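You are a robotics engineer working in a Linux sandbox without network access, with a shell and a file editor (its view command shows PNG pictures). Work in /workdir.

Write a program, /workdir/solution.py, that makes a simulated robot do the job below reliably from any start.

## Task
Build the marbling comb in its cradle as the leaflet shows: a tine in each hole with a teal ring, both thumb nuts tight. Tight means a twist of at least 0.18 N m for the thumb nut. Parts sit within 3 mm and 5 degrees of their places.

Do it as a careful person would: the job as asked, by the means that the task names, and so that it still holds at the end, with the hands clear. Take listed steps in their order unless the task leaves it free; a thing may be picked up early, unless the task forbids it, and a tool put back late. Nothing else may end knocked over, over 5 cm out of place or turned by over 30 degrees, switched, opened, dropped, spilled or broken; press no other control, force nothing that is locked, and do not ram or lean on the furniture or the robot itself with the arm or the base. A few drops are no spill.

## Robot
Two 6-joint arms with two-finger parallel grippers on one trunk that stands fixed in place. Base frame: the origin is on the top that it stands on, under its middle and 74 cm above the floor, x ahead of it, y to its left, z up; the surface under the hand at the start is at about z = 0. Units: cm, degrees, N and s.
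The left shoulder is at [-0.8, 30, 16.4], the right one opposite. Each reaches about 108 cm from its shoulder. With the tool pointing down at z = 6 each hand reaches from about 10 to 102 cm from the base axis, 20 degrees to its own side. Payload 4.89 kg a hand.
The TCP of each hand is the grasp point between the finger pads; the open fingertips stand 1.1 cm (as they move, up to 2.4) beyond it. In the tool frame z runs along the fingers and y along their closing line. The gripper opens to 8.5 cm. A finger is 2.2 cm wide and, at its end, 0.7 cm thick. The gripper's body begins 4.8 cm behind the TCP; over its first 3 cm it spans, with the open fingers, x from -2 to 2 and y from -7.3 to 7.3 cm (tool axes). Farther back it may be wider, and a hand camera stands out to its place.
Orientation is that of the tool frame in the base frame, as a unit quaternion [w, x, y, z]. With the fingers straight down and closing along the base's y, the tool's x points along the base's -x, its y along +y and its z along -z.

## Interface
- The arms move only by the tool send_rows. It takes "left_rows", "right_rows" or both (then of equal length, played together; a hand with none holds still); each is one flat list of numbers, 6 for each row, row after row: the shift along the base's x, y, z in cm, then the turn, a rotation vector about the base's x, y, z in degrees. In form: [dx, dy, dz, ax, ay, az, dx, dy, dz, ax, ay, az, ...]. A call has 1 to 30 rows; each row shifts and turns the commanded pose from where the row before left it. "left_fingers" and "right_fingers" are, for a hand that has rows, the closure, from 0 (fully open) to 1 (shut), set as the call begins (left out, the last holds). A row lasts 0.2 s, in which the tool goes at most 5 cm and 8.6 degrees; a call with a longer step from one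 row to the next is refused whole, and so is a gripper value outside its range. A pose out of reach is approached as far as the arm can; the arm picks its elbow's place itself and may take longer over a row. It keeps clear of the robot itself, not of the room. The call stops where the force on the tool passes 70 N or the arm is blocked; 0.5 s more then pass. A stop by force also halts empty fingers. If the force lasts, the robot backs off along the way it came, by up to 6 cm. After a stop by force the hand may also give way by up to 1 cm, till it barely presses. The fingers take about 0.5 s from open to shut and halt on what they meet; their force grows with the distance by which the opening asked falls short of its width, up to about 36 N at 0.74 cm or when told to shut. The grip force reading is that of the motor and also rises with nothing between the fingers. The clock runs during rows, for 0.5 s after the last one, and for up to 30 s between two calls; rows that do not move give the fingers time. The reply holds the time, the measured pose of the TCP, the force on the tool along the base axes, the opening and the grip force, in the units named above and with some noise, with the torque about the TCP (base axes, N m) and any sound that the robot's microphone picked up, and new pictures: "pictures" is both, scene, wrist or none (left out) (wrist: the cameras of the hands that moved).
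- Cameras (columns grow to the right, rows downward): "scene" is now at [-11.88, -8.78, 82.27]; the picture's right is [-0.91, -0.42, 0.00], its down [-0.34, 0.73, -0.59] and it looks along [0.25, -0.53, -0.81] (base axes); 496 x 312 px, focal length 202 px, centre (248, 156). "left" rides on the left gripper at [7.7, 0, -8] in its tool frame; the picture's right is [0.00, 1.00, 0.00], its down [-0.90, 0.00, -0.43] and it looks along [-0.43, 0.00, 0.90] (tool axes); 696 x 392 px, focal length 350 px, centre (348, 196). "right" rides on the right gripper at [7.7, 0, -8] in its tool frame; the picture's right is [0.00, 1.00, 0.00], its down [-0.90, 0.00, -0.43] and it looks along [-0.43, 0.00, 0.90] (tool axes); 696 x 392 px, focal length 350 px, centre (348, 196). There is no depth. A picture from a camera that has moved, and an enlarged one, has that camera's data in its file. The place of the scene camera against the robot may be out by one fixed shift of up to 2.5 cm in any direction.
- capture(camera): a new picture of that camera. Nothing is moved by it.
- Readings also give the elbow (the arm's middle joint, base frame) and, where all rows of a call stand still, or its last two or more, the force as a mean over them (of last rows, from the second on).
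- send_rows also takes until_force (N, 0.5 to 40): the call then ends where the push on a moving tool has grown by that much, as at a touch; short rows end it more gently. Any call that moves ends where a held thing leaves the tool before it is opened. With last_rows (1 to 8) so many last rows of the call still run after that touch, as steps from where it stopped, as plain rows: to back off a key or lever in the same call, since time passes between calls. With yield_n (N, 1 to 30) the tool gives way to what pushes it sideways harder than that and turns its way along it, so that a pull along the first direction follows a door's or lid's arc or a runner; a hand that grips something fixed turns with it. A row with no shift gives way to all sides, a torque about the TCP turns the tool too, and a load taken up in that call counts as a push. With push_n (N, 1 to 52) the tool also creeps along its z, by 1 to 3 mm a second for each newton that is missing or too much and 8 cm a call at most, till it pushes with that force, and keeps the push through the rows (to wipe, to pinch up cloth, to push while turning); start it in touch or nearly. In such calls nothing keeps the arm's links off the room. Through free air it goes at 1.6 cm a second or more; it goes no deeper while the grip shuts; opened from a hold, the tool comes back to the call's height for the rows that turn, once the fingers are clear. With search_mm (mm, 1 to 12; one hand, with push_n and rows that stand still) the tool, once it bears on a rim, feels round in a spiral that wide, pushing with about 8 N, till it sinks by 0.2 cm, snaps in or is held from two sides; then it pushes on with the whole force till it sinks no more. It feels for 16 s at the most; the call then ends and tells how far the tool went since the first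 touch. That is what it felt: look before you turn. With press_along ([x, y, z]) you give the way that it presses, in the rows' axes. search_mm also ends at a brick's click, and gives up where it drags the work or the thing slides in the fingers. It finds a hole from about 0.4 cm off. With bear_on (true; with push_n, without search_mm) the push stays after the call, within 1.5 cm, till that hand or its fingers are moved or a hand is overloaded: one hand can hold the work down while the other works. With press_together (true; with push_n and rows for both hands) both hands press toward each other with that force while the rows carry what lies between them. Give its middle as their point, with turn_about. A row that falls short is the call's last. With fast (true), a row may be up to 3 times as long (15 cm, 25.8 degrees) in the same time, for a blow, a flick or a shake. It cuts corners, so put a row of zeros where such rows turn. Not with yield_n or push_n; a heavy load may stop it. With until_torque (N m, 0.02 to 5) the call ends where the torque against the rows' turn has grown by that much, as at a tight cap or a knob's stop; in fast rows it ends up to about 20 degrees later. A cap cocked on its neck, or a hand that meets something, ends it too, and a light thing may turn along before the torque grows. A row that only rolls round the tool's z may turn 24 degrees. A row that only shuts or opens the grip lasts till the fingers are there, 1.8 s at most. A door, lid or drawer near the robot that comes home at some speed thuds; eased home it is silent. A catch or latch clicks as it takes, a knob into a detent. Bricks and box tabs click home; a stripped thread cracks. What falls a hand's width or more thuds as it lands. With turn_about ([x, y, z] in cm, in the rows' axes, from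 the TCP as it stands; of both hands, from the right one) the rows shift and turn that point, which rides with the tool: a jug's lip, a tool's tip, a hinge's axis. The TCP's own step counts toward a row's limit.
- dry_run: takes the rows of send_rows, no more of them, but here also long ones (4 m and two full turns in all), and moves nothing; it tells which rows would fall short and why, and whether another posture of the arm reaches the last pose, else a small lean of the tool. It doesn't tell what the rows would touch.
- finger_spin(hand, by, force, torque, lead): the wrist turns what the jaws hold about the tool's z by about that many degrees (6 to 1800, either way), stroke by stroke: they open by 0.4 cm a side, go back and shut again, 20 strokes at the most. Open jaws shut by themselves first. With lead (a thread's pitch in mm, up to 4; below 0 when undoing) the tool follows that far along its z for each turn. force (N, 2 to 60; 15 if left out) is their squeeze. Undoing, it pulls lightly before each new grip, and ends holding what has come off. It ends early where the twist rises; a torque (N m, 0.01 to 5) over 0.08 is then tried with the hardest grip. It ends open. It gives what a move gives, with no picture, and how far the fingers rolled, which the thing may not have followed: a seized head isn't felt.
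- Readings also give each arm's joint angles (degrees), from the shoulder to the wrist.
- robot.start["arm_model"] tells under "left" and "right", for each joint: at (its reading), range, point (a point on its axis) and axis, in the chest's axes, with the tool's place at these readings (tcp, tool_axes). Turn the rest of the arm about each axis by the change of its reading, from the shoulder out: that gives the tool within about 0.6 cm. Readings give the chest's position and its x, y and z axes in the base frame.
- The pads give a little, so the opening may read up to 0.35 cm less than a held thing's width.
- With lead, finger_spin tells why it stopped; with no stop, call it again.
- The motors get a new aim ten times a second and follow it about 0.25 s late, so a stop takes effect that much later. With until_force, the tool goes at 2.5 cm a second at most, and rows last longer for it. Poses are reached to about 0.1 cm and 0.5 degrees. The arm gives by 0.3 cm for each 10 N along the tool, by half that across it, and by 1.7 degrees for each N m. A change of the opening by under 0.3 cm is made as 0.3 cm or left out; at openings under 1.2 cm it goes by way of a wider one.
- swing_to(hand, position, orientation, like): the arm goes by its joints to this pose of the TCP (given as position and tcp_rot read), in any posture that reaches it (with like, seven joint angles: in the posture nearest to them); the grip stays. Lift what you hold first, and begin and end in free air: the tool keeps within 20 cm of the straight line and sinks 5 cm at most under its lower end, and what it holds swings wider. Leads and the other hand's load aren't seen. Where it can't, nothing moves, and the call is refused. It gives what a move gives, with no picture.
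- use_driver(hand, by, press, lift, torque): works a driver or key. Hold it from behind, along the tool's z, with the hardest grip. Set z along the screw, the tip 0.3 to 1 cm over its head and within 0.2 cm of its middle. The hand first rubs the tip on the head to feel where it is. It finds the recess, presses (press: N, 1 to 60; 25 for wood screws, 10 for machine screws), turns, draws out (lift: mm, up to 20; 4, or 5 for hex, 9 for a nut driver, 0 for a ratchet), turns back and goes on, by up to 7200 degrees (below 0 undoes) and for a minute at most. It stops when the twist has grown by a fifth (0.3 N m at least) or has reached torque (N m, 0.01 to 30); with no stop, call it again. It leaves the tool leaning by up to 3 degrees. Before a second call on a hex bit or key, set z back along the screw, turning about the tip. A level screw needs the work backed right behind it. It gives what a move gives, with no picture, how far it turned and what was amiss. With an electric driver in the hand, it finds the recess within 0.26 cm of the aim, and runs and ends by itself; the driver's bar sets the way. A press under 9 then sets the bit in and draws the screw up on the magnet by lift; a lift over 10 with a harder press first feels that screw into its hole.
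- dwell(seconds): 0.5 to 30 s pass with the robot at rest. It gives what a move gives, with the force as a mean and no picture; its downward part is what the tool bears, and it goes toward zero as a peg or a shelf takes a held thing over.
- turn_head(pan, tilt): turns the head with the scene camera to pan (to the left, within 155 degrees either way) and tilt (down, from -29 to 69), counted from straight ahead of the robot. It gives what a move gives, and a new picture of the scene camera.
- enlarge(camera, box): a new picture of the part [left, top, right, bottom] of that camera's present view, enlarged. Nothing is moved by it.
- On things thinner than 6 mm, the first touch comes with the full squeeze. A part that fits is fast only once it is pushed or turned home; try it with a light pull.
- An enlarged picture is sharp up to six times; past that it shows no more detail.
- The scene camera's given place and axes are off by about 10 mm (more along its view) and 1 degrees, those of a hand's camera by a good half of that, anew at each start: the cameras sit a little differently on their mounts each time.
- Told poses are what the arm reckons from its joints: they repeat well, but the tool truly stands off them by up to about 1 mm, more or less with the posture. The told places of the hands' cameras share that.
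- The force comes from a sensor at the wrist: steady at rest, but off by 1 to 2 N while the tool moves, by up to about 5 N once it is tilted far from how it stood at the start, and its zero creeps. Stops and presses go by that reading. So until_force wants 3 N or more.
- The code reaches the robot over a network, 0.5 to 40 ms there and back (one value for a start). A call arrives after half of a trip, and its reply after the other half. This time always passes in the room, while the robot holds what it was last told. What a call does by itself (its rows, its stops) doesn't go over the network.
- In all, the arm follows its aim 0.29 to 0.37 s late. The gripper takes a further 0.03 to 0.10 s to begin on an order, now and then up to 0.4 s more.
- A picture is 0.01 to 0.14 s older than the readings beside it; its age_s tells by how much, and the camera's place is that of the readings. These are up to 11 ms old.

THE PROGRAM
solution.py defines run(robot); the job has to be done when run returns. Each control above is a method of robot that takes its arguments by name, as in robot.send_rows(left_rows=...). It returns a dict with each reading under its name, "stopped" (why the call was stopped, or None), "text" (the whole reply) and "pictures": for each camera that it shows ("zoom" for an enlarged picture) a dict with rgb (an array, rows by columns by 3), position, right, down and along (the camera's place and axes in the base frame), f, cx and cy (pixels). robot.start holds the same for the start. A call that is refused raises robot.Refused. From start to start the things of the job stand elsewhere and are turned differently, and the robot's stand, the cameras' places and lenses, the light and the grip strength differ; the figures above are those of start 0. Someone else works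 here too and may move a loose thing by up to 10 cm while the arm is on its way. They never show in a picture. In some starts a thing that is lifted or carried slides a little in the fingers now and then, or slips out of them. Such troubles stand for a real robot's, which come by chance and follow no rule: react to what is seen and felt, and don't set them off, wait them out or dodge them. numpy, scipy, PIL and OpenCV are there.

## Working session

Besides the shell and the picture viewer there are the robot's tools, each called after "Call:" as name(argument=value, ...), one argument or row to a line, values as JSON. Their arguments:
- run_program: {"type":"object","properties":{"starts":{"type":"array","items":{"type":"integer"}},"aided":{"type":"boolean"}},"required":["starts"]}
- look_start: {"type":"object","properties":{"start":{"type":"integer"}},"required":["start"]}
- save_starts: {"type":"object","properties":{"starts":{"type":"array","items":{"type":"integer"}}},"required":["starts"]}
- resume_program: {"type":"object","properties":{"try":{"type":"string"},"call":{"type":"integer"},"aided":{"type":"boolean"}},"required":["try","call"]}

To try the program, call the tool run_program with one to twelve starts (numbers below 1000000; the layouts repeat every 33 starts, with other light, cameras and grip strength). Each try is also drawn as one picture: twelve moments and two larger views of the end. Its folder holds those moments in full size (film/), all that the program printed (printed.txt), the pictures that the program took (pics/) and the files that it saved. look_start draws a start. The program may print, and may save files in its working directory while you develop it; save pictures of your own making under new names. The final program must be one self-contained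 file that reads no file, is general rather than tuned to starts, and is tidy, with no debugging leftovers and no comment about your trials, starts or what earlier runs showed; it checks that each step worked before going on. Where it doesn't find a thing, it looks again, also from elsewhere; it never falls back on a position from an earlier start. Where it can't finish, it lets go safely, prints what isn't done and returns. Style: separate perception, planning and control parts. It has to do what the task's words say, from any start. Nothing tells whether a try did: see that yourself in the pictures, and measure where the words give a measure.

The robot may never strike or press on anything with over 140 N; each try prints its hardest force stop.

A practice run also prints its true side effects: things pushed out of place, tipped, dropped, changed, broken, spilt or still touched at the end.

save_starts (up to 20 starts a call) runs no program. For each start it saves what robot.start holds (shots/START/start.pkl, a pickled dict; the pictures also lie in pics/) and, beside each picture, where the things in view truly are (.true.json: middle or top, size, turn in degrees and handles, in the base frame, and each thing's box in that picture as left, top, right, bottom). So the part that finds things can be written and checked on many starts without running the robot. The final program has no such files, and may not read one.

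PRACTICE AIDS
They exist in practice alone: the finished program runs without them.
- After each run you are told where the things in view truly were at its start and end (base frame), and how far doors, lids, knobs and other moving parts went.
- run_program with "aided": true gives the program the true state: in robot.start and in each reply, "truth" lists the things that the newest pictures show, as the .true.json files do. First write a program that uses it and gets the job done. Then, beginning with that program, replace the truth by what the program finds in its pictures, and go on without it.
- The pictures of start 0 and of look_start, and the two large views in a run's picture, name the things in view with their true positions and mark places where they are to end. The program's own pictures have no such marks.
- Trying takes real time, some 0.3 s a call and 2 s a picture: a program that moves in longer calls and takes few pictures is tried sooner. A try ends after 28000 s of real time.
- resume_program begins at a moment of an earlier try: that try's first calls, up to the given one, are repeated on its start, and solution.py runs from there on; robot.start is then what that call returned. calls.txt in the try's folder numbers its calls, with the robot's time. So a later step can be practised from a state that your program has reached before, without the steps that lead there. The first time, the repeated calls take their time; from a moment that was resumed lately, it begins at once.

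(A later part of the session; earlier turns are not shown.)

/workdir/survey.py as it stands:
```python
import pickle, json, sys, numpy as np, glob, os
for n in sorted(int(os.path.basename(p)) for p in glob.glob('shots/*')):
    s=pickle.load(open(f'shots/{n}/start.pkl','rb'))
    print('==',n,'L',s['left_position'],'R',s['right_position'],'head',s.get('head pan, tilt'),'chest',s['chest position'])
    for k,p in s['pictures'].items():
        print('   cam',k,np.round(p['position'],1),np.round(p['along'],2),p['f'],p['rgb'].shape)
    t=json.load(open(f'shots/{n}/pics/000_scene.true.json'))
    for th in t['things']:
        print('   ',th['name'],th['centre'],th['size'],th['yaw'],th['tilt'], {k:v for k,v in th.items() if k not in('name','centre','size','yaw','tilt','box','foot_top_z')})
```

View /workdir/start0/pics/000_scene.png

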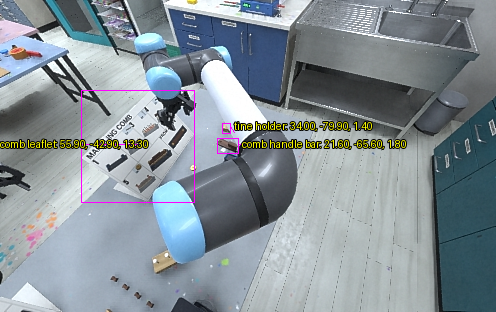

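```bash
cd /workdir; python survey.py | head -150; ls runs/005_start22/pics runs/006_start22/pics | head -150 | tr '\n' ' '; cat mont.py; cat dev/kin0.py
```

```text
== 0 L [56.08, -1.74, 33.13] R [36.35, -49.7, 29.33] head [-64.8, 53.8] chest [0.02, 0.0, 16.42]
   cam scene [-11.9  -8.8  82.3] [ 0.25 -0.53 -0.81] 202.1 (312, 496, 3)
   cam right [ 28.6 -49.5  37.3] [ 0.43 -0.   -0.9 ] 350.5 (392, 696, 3)
   cam left [48.3 -1.7 41.2] [ 0.43 -0.   -0.9 ] 350.5 (392, 696, 3)
    comb spine [26.2, -26.3, 2.4] [24.0, 4.0, 4.8] 168.0 0 {}
    comb tine [33.4, -75.9, 3.3] [1.2, 1.2, 5.8] -83.0 1 {}
    comb tine [33.9, -79.9, 3.3] [1.2, 1.2, 5.8] -83.0 1 {}
    comb handle bar [21.6, -65.6, 1.8] [24.0, 4.0, 3.6] -2.0 0 {}
    thumb nut [35.7, -46.0, 0.7] [2.6, 2.6, 1.4] -63.0 0 {}
    comb leaflet [55.9, -42.9, 13.3] [42.0, 19.3, 26.5] -84.0 0 {}
    tine holder [34.0, -79.9, 1.4] [11.6, 5.4, 2.8] -81.0 0 {}
== 1 L [38.53, -4.5, 30.46] R [34.98, -89.93, 33.39] head None chest [0.0, -0.01, 16.4]
   cam scene [-62.3  50.4 122.8] [ 0.52 -0.53 -0.67] 428.6 (312, 496, 3)
   cam right [ 27.1 -89.9  41.3] [ 0.43 -0.   -0.9 ] 350.5 (392, 696, 3)
   cam left [30.8 -4.5 38.5] [ 0.43 -0.   -0.9 ] 350.5 (392, 696, 3)
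    comb spine [22.8, -18.0, 2.4] [24.0, 4.0, 4.8] 179.0 0 {}
    comb tine [30.2, -7.5, 3.3] [1.2, 1.2, 5.8] -57.0 1 {}
    comb tine [32.3, -10.9, 3.3] [1.2, 1.2, 5.8] -57.0 1 {}
    comb tine [25.3, -68.3, 3.3] [1.2, 1.2, 5.8] -54.0 1 {}
    comb tine [27.8, -71.4, 3.3] [1.2, 1.2, 5.8] -54.0 0 {}
    comb handle bar [35.2, -65.5, 1.8] [24.0, 4.0, 3.6] 92.0 0 {}
    thumb nut [15.6, -8.2, 0.7] [2.6, 2.6, 1.4] -101.0 0 {}
    thumb nut [31.7, -36.4, 0.7] [2.6, 2.6, 1.4] -18.0 0 {}
    tine holder [30.2, -7.5, 1.4] [11.6, 5.4, 2.8] -59.0 0 {}
    walnut bow tie [34.0, 9.5, 0.7] [2.0, 1.2, 1.4] 8.0 0 {}
    walnut bow tie [28.5, 9.5, 0.7] [2.0, 1.2, 1.4] 3.0 0 {}
    tine holder [25.3, -68.3, 1.4] [11.6, 5.4, 2.8] -52.0 0 {}
    short frame bar [23.0, 19.1, 0.9] [12.4, 4.4, 1.8] -3.0 0 {}
    comb leaflet [53.4, -39.0, 13.3] [42.0, 19.3, 26.5] -94.0 0 {}
== 2 L [38.64, -3.69, 33.65] R [35.07, -88.81, 28.58] head None chest [0.0, 0.0, 16.4]
   cam scene [-24.3  15.2 117.6] [ 0.37 -0.39 -0.85] 428.6 (312, 496, 3)
   cam right [ 27.3 -88.7  36.5] [ 0.43  0.   -0.9 ] 350.5 (392, 696, 3)
   cam left [30.9 -3.7 41.7] [ 0.43 -0.   -0.9 ] 350.5 (392, 696, 3)
    comb spine [27.7, -20.9, 2.4] [24.0, 4.0, 4.8] -19.0 0 {}
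    comb tine [29.5, -1.1, 3.3] [1.2, 1.2, 5.8] -126.0 1 {}
    comb tine [30.4, -71.4, 3.3] [1.2, 1.2, 5.8] -76.0 1 {}
    comb tine [31.5, -75.3, 3.3] [1.2, 1.2, 5.8] -76.0 1 {}
    comb tine [32.7, -79.1, 3.3] [1.2, 1.2, 5.8] -76.0 0 {}
    comb handle bar [17.2, -59.6, 1.8] [24.0, 4.0, 3.6] -24.0 0 {}
    thumb nut [49.1, -12.3, 0.7] [2.6, 2.6, 1.4] 134.0 0 {}
    thumb nut [35.8, -54.7, 0.7] [2.6, 2.6, 1.4] -70.0 0 {}
    tine holder [31.6, -75.3, 1.4] [11.6, 5.4, 2.8] -74.0 0 {}
    tine holder [27.0, -4.2, 1.4] [11.6, 5.4, 2.8] -128.0 0 {}
    walnut bow tie [34.0, 9.5, 0.7] [2.0, 1.2, 1.4] 8.0 0 {}
    walnut bow tie [28.5, 9.5, 0.7] [2.0, 1.2, 1.4] 3.0 0 {}
    walnut bow tie [23.0, 9.5, 0.7] [2.0, 1.2, 1.4] -6.0 0 {}
    walnut bow tie [17.5, 9.5, 0.7] [2.0, 1.2, 1.4] 4.0 0 {}
    short frame bar [23.0, 19.1, 0.9] [12.4, 4.4, 1.8] -3.0 0 {}
== 3 L [56.01, -3.27, 30.99] R [35.07, -88.75, 33.04] head None chest [0.01, -0.0, 16.41]
   cam scene [-11.   20.   76.1] [ 0.44 -0.6  -0.66] 369.2 (312, 496, 3)
   cam right [ 27.4 -88.7  41. ] [ 0.43 -0.   -0.9 ] 350.5 (392, 696, 3)
   cam left [48.3 -3.2 39.1] [ 0.43 -0.   -0.9 ] 350.5 (392, 696, 3)
    comb spine [33.5, -31.0, 2.4] [24.0, 4.0, 4.8] 91.0 0 {}
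    comb tine [22.0, -10.9, 3.3] [1.2, 1.2, 5.8] -80.0 1 {}
    comb tine [22.6, -14.9, 3.3] [1.2, 1.2, 5.8] -80.0 1 {}
    comb tine [23.1, -18.8, 3.3] [1.2, 1.2, 5.8] -80.0 1 {}
    comb tine [25.3, -74.4, 3.3] [1.2, 1.2, 5.8] -124.0 1 {}
    comb handle bar [15.0, -60.6, 1.8] [24.0, 4.0, 3.6] -37.0 0 {}
    thumb nut [35.8, -2.3, 0.7] [2.6, 2.6, 1.4] 101.0 0 {}
    thumb nut [41.5, -79.7, 0.7] [2.6, 2.6, 1.4] -145.0 0 {}
    tine holder [23.1, -77.8, 1.4] [11.6, 5.4, 2.8] -122.0 0 {}
    walnut bow tie [34.0, 9.5, 0.7] [2.0, 1.2, 1.4] 8.0 0 {}
== 4 L [46.76, -8.22, 31.8] R [35.09, -88.9, 32.79] head None chest [-0.0, -0.01, 16.4]
   cam scene [-16.7  11.6  83.4] [ 0.49 -0.44 -0.75] 398.0 (312, 496, 3)
   cam right [ 27.4 -89.1  40.7] [ 0.43  0.   -0.9 ] 350.5 (392, 696, 3)
   cam left [39.1 -8.3 39.9] [ 0.43  0.   -0.9 ] 350.5 (392, 696, 3)
    comb spine [27.0, -16.1, 2.4] [24.0, 4.0, 4.8] 14.0 0 {}
    comb tine [21.1, 1.7, 3.3] [1.2, 1.2, 5.8] -84.0 1 {}
    comb tine [21.4, -2.3, 3.3] [1.2, 1.2, 5.8] -84.0 1 {}
    comb tine [21.7, -6.3, 3.3] [1.2, 1.2, 5.8] -84.0 1 {}
    comb tine [20.5, -62.8, 3.3] [1.2, 1.2, 5.8] -67.0 1 {}
    comb handle bar [53.1, -68.4, 1.8] [24.0, 4.0, 3.6] -123.0 0 {}
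    thumb nut [31.5, -1.7, 0.7] [2.6, 2.6, 1.4] -112.0 0 {}
    thumb nut [31.0, -53.9, 0.7] [2.6, 2.6, 1.4] 147.0 0 {}
    comb leaflet [53.2, -27.2, 13.3] [42.0, 19.3, 26.5] -96.0 0 {}
    tine holder [21.4, -2.3, 1.4] [11.6, 5.4, 2.8] -86.0 0 {}
    walnut bow tie [34.0, 14.5, 0.7] [2.0, 1.2, 1.4] 8.0 0 {}
    tine holder [22.2, -66.4, 1.4] [11.6, 5.4, 2.8] -65.0 0 {}
    walnut bow tie [28.5, 14.5, 0.7] [2.0, 1.2, 1.4] 3.0 0 {}
== 5 L [38.37, -6.07, 31.21] R [20.79, -91.23, 29.19] head None chest [-0.0, -0.01, 16.39]
   cam scene [-67.5  65.6  99.5] [ 0.55 -0.66 -0.51] 428.6 (312, 496, 3)
   cam right [ 13.2 -91.2  37.1] [ 0.43  0.   -0.9 ] 350.5 (392, 696, 3)
   cam left [30.7 -6.  39.3] [ 0.43  0.   -0.9 ] 350.5 (392, 696, 3)
    comb spine [26.4, -23.3, 2.4] [24.0, 4.0, 4.8] -10.0 0 {}
    comb tine [34.9, -69.3, 3.3] [1.2, 1.2, 5.8] -111.0 1 {}
    comb tine [33.5, -73.1, 3.3] [1.2, 1.2, 5.8] -111.0 1 {}
    comb tine [32.2, -76.9, 3.3] [1.2, 1.2, 5.8] -111.0 0 {}
    comb handle bar [35.3, -41.3, 1.8] [24.0, 4.0, 3.6] -87.0 0 {}
    thumb nut [33.3, -6.4, 0.7] [2.6, 2.6, 1.4] -69.0 0 {}
    thumb nut [29.3, -57.0, 0.7] [2.6, 2.6, 1.4] 161.0 0 {}
    tine holder [23.9, -9.7, 1.4] [11.6, 5.4, 2.8] -101.0 0 {}
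    walnut bow tie [34.0, 9.5, 0.7] [2.0, 1.2, 1.4] 8.0 0 {}
    tine holder [33.5, -73.1, 1.4] [11.6, 5.4, 2.8] -109.0 0 {}
    walnut bow tie [28.5, 9.5, 0.7] [2.0, 1.2, 1.4] 3.0 0 {}
    walnut bow tie [17.5, 9.5, 0.7] [2.0, 1.2, 1.4] 4.0 0 {}
    short frame bar [23.0, 19.1, 0.9] [12.4, 4.4, 1.8] -3.0 0 {}
== 6 L [56.02, -2.58, 33.48] R [40.46, -43.91, 26.57] head None chest [0.02, 0.01, 16.38]
   cam scene [ -7.9 -28.1 107.1] [ 0.27 -0.1  -0.96] 388.4 (312, 496, 3)
   cam right [ 32.7 -44.   34.5] [ 0.43  0.   -0.9 ] 350.5 (392, 696, 3)
   cam left [48.3 -2.6 41.6] [ 0.43  0.   -0.9 ] 350.5 (392, 696, 3)
    comb spine [14.9, -19.6, 2.4] [24.0, 4.0, 4.8] -173.0 0 {}
    comb handle bar [37.7, -46.3, 1.8] [24.0, 4.0, 3.6] 97.0 0 {}
    thumb nut [39.6, -28.3, 0.7] [2.6, 2.6, 1.4] 120.0 0 {}
    thumb nut [27.5, -76.3, 0.7] [2.6, 2.6, 1.4] -172.0 0 {}
    comb leaflet [54.5, -36.8, 13.3] [42.0, 19.3, 26.5] -93.0 0 {}
    walnut bow tie [34.0, 9.5, 0.7] [2.0, 1.2, 1.4] 8.0 0 {}
    walnut bow tie [28.5, 9.5, 0.7] [2.0, 1.2, 1.4] 3.0 0 {}
== 7 L [47.18, -5.11, 29.02] R [20.79, -91.67, 34.93] head [-36.6, 59.8] chest [-0.0, -0.0, 16.41]
   cam scene [-9.  -5.2 81.3] [ 0.4  -0.3  -0.86] 201.2 (312, 496, 3)
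   cam right [ 13.  -91.7  42.9] [ 0.43  0.   -0.9 ] 350.5 (392, 696, 3)
   cam left [39.5 -5.2 37.1] [ 0.43  0.   -0.9 ] 350.5 (392, 696, 3)
    comb spine [33.2, -44.5, 2.4] [24.0, 4.0, 4.8] 111.0 0 {}
    comb tine [30.7, -63.1, 3.3] [1.2, 1.2, 5.8] -105.0 1 {}
    comb tine [29.8, -67.0, 3.3] [1.2, 1.2, 5.8] -105.0 1 {}
    comb tine [29.0, -70.9, 3.3] [1.2, 1.2, 5.8] -105.0 0 {}
    comb handle bar [12.7, -70.7, 1.8] [24.0, 4.0, 3.6] 128.0 0 {}
    thumb nut [37.6, -23.2, 0.7] [2.6, 2.6, 1.4] 93.0 0 {}
    thumb nut [41.2, -68.5, 0.7] [2.6, 2.6, 1.4] -62.0 0 {}
    tine holder [33.5, -8.7, 1.4] [11.6, 5.4, 2.8] -82.0 0 {}
    comb leaflet [54.1, -27.6, 13.3] [42.0, 19.3, 26.5] -89.0 0 {}
    tine holder [29.8, -67.0, 1.4] [11.6, 5.4, 2.8] -103.0 0 {}
== 8 L [46.55, -9.27, 26.67] R [20.67, -91.88, 30.84] head [-36.2, 60.6] chest [0.01, -0.01, 16.41]
   cam scene [-9.1 -5.1 81.2] [ 0.4  -0.29 -0.87] 189.9 (312, 496, 3)
   cam right [ 12.9 -91.7  38.8] [ 0.43  0.   -0.9 ] 350.5 (392, 696, 3)
   cam left [38.8 -9.2 34.8] [ 0.43  0.   -0.9 ] 350.5 (392, 696, 3)
    comb spine [24.7, -19.4, 2.4] [24.0, 4.0, 4.8] 4.0 0 {}
    comb tine [30.6, -70.8, 3.3] [1.2, 1.2, 5.8] -120.0 1 {}
    comb tine [28.6, -74.3, 3.3] [1.2, 1.2, 5.8] -120.0 1 {}
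    comb tine [26.8, -77.8, 3.3] [1.2, 1.2, 5.8] -120.0 0 {}
    comb handle bar [28.8, -62.0, 1.8] [24.0, 4.0, 3.6] 2.0 0 {}
    thumb nut [40.2, -69.9, 0.7] [2.6, 2.6, 1.4] -9.0 0 {}
    tine holder [30.1, -6.0, 1.4] [11.6, 5.4, 2.8] -77.0 0 {}
    comb leaflet [52.4, -34.4, 13.3] [42.0, 19.3, 26.5] -91.0 0 {}
    tine holder [28.7, -74.3, 1.4] [11.6, 5.4, 2.8] -118.0 0 {}
    short frame bar [23.0, 19.1, 0.9] [12.4, 4.4, 1.8] -3.0 0 {}
== 9 L [47.34, -3.24, 28.26] R [35.07, -89.05, 31.7] head None chest [-0.02, 0.01, 16.41]
   cam scene [-29.  -95.9  82.7] [ 0.52  0.47 -0.72] 366.9 (312, 496, 3)
   cam right [ 27.4 -89.2  39.6] [ 0.43 -0.   -0.9 ] 350.5 (392, 696, 3)
   cam left [39.7 -3.3 36.4] [ 0.43 -0.   -0.9 ] 350.5 (392, 696, 3)
    comb spine [14.1, -22.6, 2.4] [24.0, 4.0, 4.8] 30.0 0 {}
    comb tine [12.3, -73.2, 3.3] [1.2, 1.2, 5.8] -72.0 1 {}
    comb tine [13.5, -77.0, 3.3] [1.2, 1.2, 5.8] -72.0 1 {}
    comb tine [15.0, -80.8, 3.3] [1.2, 1.2, 5.8] -72.0 0 {}
    comb handle bar [27.0, -59.1, 1.8] [24.0, 4.0, 3.6] -148.0 0 {}
    thumb nut [30.4, -36.4, 0.7] [2.6, 2.6, 1.4] -126.0 0 {}
    thumb nut [22.0, -74.8, 0.7] [2.6, 2.6, 1.4] 68.0 0 {}
    tine holder [25.2, -5.8, 1.4] [11.6, 5.4, 2.8] -115.0 0 {}
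    tine holder [13.6, -77.0, 1.4] [11.6, 5.4, 2.8] -70.0 0 {}
    walnut bow tie [17.5, 9.5, 0.7] [2.0, 1.2, 1.4] 4.0 0 {}
    short frame bar [23.0, 19.1, 0.9] [12.4, 4.4, 1.8] -3.0 0 {}
runs/005_start22/pics: 000_left.json 000_left.png 000_right.json 000_right.png 000_scene.json 000_scene.png 004_right.json 004_right.png 004_scene.json 004_scene.png 006_left.json 006_left.png 006_scene.json 006_scene.png 007_zoom.json 007_zoom.png 008_zoom.json 008_zoom.png 009_zoom.json 009_zoom.png 010_left.json 010_left.png 011_left.json 011_left.png 011_scene.json 011_scene.png 013_left.json 013_left.png 014_zoom.json 014_zoom.png 015_zoom.json 015_zoom.png 016_zoom.json 016_zoom.png 019_left.json 019_left.png 020_zoom.json 020_zoom.png 021_zoom.json 021_zoom.png 022_zoom.json 022_zoom.png 026_left.json 026_left.png 027_zoom.json 027_zoom.png 028_zoom.json 028_zoom.png  runs/006_start22/pics: 000_left.json 000_left.png 000_right.json 000_right.png 000_scene.json 000_scene.png 003_right.json 003_right.png 004_zoom.json 004_zoom.png 005_zoom.json 005_zoom.png 009_right.json 009_right.png 010_zoom.json 010_zoom.png 011_zoom.json 011_zoom.png 014_right.json 014_right.png 015_zoom.json 015_zoom.png 016_zoom.json 016_zoom.png 020_right.json 020_right.png 021_zoom.json 021_zoom.png 022_zoom.json 022_zoom.png 027_right.json 027_right.png 028_zoom.json 028_zoom.png 033_scene.json 033_scene.png 034_right.json 034_right.png 034_scene.json 034_scene.png 039_left.json 039_left.png 043_left.json 043_left.png 046_left.json 046_left.png 050_left.json 050_left.png 054_left.json 054_left.png 057_left.json 057_left.png 058_zoom.json 058_zoom.png 059_zoom.json 059_zoom.png 063_left.json 063_left.png 064_zoom.json 064_zoom.png 065_zoom.json 065_zoom.png 068_left.json 068_left.png 069_zoom.json 069_zoom.png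 070_zoom.json 070_zoom.png 074_left.json 074_left.png 075_zoom.json 075_zoom.png 076_zoom.json 076_zoom.png 081_left.json 081_left.png 084_left.json 084_left.png 089_left.json 089_left.png 094_left.json 094_left.png 097_left.json 097_left.png 110_left.json 110_left.png 111_zoom.json 111_zoom.png 123_left.json 123_left.png 124_zoom.json 124_zoom.png 134_left.json 134_left.png 135_zoom.json 135_zoom.png 145_left.json 145_left.png 146_zoom.json import sys, cv2, numpy as np
out=sys.argv[1]; cols=int(sys.argv[2]); ims=[cv2.imread(f) for f in sys.argv[3:]]
h=max(i.shape[0] for i in ims); w=max(i.shape[1] for i in ims)
o=[]
for f,i in zip(sys.argv[3:],ims):
    c=np.zeros((h,w,3),np.uint8); c[:i.shape[0],:i.shape[1]]=i
    cv2.putText(c,f.split('/')[-1][:-4],(3,14),0,0.45,(0,255,255),1); o.append(c)
while len(o)%cols: o.append(np.zeros((h,w,3),np.uint8))
cv2.imwrite(out,np.vstack([np.hstack(o[k:k+cols]) for k in range(0,len(o),cols)]))
import numpy as np
from scipy.spatial.transform import Rotation as Rot
UP=np.array([0,0,1.])
SG={'right':1.,'left':-1.}
BASE=np.array([6,-42,16.4]); L1,L2,LAT,L5,L6=42.5,39.2,13.4,10.,24.2
LO=np.array([-170,-95,2,-66,-170,-175.]); HI=np.array([170,112,164,273,170,175.])
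def fk(side,q):
    q=np.radians(np.asarray(q,float)); c=lambda a:np.cos(a)[...,None]; s=lambda a:np.sin(a)[...,None]
    h=q[...,0]; z0=np.zeros_like(h)
    u=np.stack([np.cos(h),np.sin(h),z0],-1); l=np.stack([-np.sin(h),np.cos(h),z0],-1)
    d=lambda a:s(a)*u+c(a)*UP
    E=BASE+L1*d(q[...,1]); W=E+L2*d(q[...,1]+q[...,2]); a=q[...,1]+q[...,2]-q[...,3]
    f=d(a+np.pi/2); dn=d(a+np.pi); W3=W+LAT*l+L5*f
    b=q[...,4]-np.pi/2
    z=c(b)*dn-s(b)*l; y0=c(b)*l+s(b)*dn
    x=-c(q[...,5])*f+s(q[...,5])*y0
    m=np.array([1,SG[side],1]); x=x*m; z=z*m
    return (W3*m+L6*z), np.stack([x,np.cross(z,x),z],-1)
def ik(side,p,R):
    m=np.array([1,SG[side],1]); p=np.asarray(p,float)*m; x=R[...,0]*m; z=R[...,2]*m
    w=p-L6*z-BASE; d=np.hypot(w[...,0],w[...,1])
    with np.errstate(invalid='ignore'):
        h=np.arctan2(w[...,1],w[...,0])-np.arcsin(LAT/d); h=(h+np.pi)%(2*np.pi)-np.pi
        z0=np.zeros_like(h)
        u=np.stack([np.cos(h),np.sin(h),z0],-1); l=np.stack([-np.sin(h),np.cos(h),z0],-1)
        dot=lambda a,b:(a*b).sum(-1)
        b=-np.arcsin(np.clip(dot(z,l),-1,1)); a=np.arctan2(-dot(z,u),-z[...,2])
        f=np.cos(a)[...,None]*u-np.sin(a)[...,None]*UP; dn=-np.sin(a)[...,None]*u-np.cos(a)[...,None]*UP
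        y0=np.cos(b)[...,None]*l+np.sin(b)[...,None]*dn
        q6=np.arctan2(dot(x,y0),-dot(x,f))
        w1=w-L5*f; r=dot(w1,u); hz=w1[...,2]
        q3=np.arccos((r*r+hz*hz-L1*L1-L2*L2)/(2*L1*L2))
        q2=np.arctan2(r,hz)-np.arctan2(L2*np.sin(q3),L1+L2*np.cos(q3))
    return np.degrees(np.stack([h,q2,q3,q2+q3-a,b+np.pi/2,q6],-1))
def quat(qw): return Rot.from_quat(np.roll(qw,-1)).as_matrix()
def tool(yaw=0,lean=0,roll=0):
    "yaw: azimuth the camera looks to; lean>0: fingers point along yaw"
    return (Rot.from_euler('z',yaw,degrees=True)*Rot.from_euler('y',180-lean,degrees=True)*Rot.from_euler('x',roll,degrees=True)).as_matrix()
class Bot:
    def __init__(s,robot): s.r=robot; s.last=robot.start; s.st=dict(robot.start)
    def upd(s,r):
        s.st.update({k:v for k,v in r.items() if k!='pictures'}); s.last=r; return r
    def q(s,side): return np.delete(np.array(s.st[side+'_joint angles'],float),2)
    def pose(s,side): return np.array(s.st[side+'_position'],float), quat(s.st[side+'_tcp_rot'])
    def rows(s,side,P,R):
        p,r=s.pose(side); out=[]
        for a,b in zip(P,R):
            out.append(np.r_[a-p,Rot.from_matrix(b@r.T).as_rotvec(degrees=True)]); p,r=a,b
        return np.array(out)
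    def jrows(s,side,q1,q0=None):
        q0=s.q(side) if q0 is None else q0
        for n in range(2,200):
            t=np.linspace(0,1,n+1)[1:,None]; P,R=fk(side,q0+(np.array(q1)-q0)*t); rows=s.rows(side,P,R)
            if np.linalg.norm(rows[:,:3],axis=1).max()<4.8 and np.linalg.norm(rows[:,3:],axis=1).max()<8.3: return rows
    def send(s,side,rows,**k):
        rows=np.asarray(rows,float).reshape(-1,6)
        for i in range(0,len(rows),30):
            r=s.upd(s.r.send_rows(**{side+'_rows':rows[i:i+30].ravel().tolist()},**k))
            if r['stopped']: print('STOP',r['stopped']); break
        return r
    def jgo(s,side,q1,**k):
        r=s.send(side,s.jrows(side,q1),**k); print('jgo',side,np.round(q1,1),'->',s.q(side),s.st['time']); return r
    def go(s,side,p,R,**k): return s.jgo(side,ik(side,p,R),**k)
    def line(s,side,p,R=None,step=4.8,**k):
        p0,R0=s.pose(side); R=R0 if R is None else R
        d=np.r_[np.array(p)-p0,Rot.from_matrix(R@R0.T).as_rotvec(degrees=True)]
        n=int(max(np.linalg.norm(d[:3])/step,np.linalg.norm(d[3:])/8.3))+1
        return s.send(side,[d/n]*n,**k)
    def dry(s,side,p,R):
        p0,R0=s.pose(side)
        d=np.r_[np.array(p)-p0,Rot.from_matrix(R@R0.T).as_rotvec(degrees=True)]
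        return s.r.dry_run(**{side+'_rows':d.tolist()})['text']
if __name__=='__main__':
    import pickle
    for n in range(0,33,4):
        st=pickle.load(open(f'/workdir/shots/{n}/start.pkl','rb'))
        for side in SG:
            q=np.delete(st[side+'_joint angles'],2); p,R=fk(side,q)
            print(n,side,np.round(p-st[side+'_position'],2),np.round(Rot.from_matrix(R@quat(st[side+'_tcp_rot']).T).as_rotvec(degrees=True),2),np.round(ik(side,p,R)-q,3))
    q=np.array([20,10,70,60,60,30.]); print(ik('left',*fk('left',q)))
    # against the arm model
    st=pickle.load(open('/workdir/shots/0/start.pkl','rb'))
    for side in SG:
        m=st['arm_model'][side]; q7=np.insert(q,2,0); p=np.array(m['tcp']); R=np.array(m['tool_axes']).T
        for j in range(6,-1,-1):
            r=Rot.from_rotvec(np.array(m['axis'][j])*np.radians(q7[j]-m['at'][j])).as_matrix(); p=r@(p-m['point'][j])+m['point'][j]; R=r@R
        pp,RR=fk(side,q); print(p+[0,0,16.4]-pp,np.abs(R-RR).max())Traceback (most recent call last):
  File "/workdir/survey.py", line 9, in <module>
    print('   ',th['name'],th['centre'],th['size'],th['yaw'],th['tilt'], {k:v for k,v in th.items() if k not in('name','centre','size','yaw','tilt','box','foot_top_z')})
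    ~~~~~^^^^^^^^^^^^^^^^^^^^^^^^^^^^^^^^^^^^^^^^^^^^^^^^^^^^^^^^^^^^^^^^^^^^^^^^^^^^^^^^^^^^^^^^^^^^^^^^^^^^^^^^^^^^^^^^^^^^^^^^^^^^^^^^^^^^^^^^^^^^^^^^^^^^^^^^^^^^^^^^
BrokenPipeError: [Errno 32] Broken pipe
```

```bash
cd /workdir; R=runs/006_start22/pics; python mont.py pics/m.png 3 $R/003_right.png $R/014_right.png $R/027_right.png $R/039_left.png $R/046_left.png $R/054_left.png $R/057_left.png $R/063_left.png $R/074_left.png $R/081_left.png $R/084_left.png $R/089_left.png; cat $R/039_left.json; ls runs/008_start22/pics | grep png | tr '\n' ' '
```

```text
{"position": [21.68, -33.33, 26.27], "right": [-0.0019, 1.0, -0.0011], "down": [0.9015, 0.0021, 0.4327], "along": [0.4327, -0.0002, -0.9015], "f": 350.5, "cx": 348.0, "cy": 196.0, "age_s": 0.025}000_left.png 000_right.png 000_scene.png 003_right.png 011_right.png 012_zoom.png 015_right.png 016_zoom.png 021_right.png 028_right.png 039_left.png 047_left.png 049_left.png 057_left.png 058_zoom.png 059_zoom.png 062_left.png 063_zoom.png 064_zoom.png 067_left.png 068_zoom.png 071_left.png 072_zoom.png 076_left.png 077_zoom.png 080_left.png 081_zoom.png 
```

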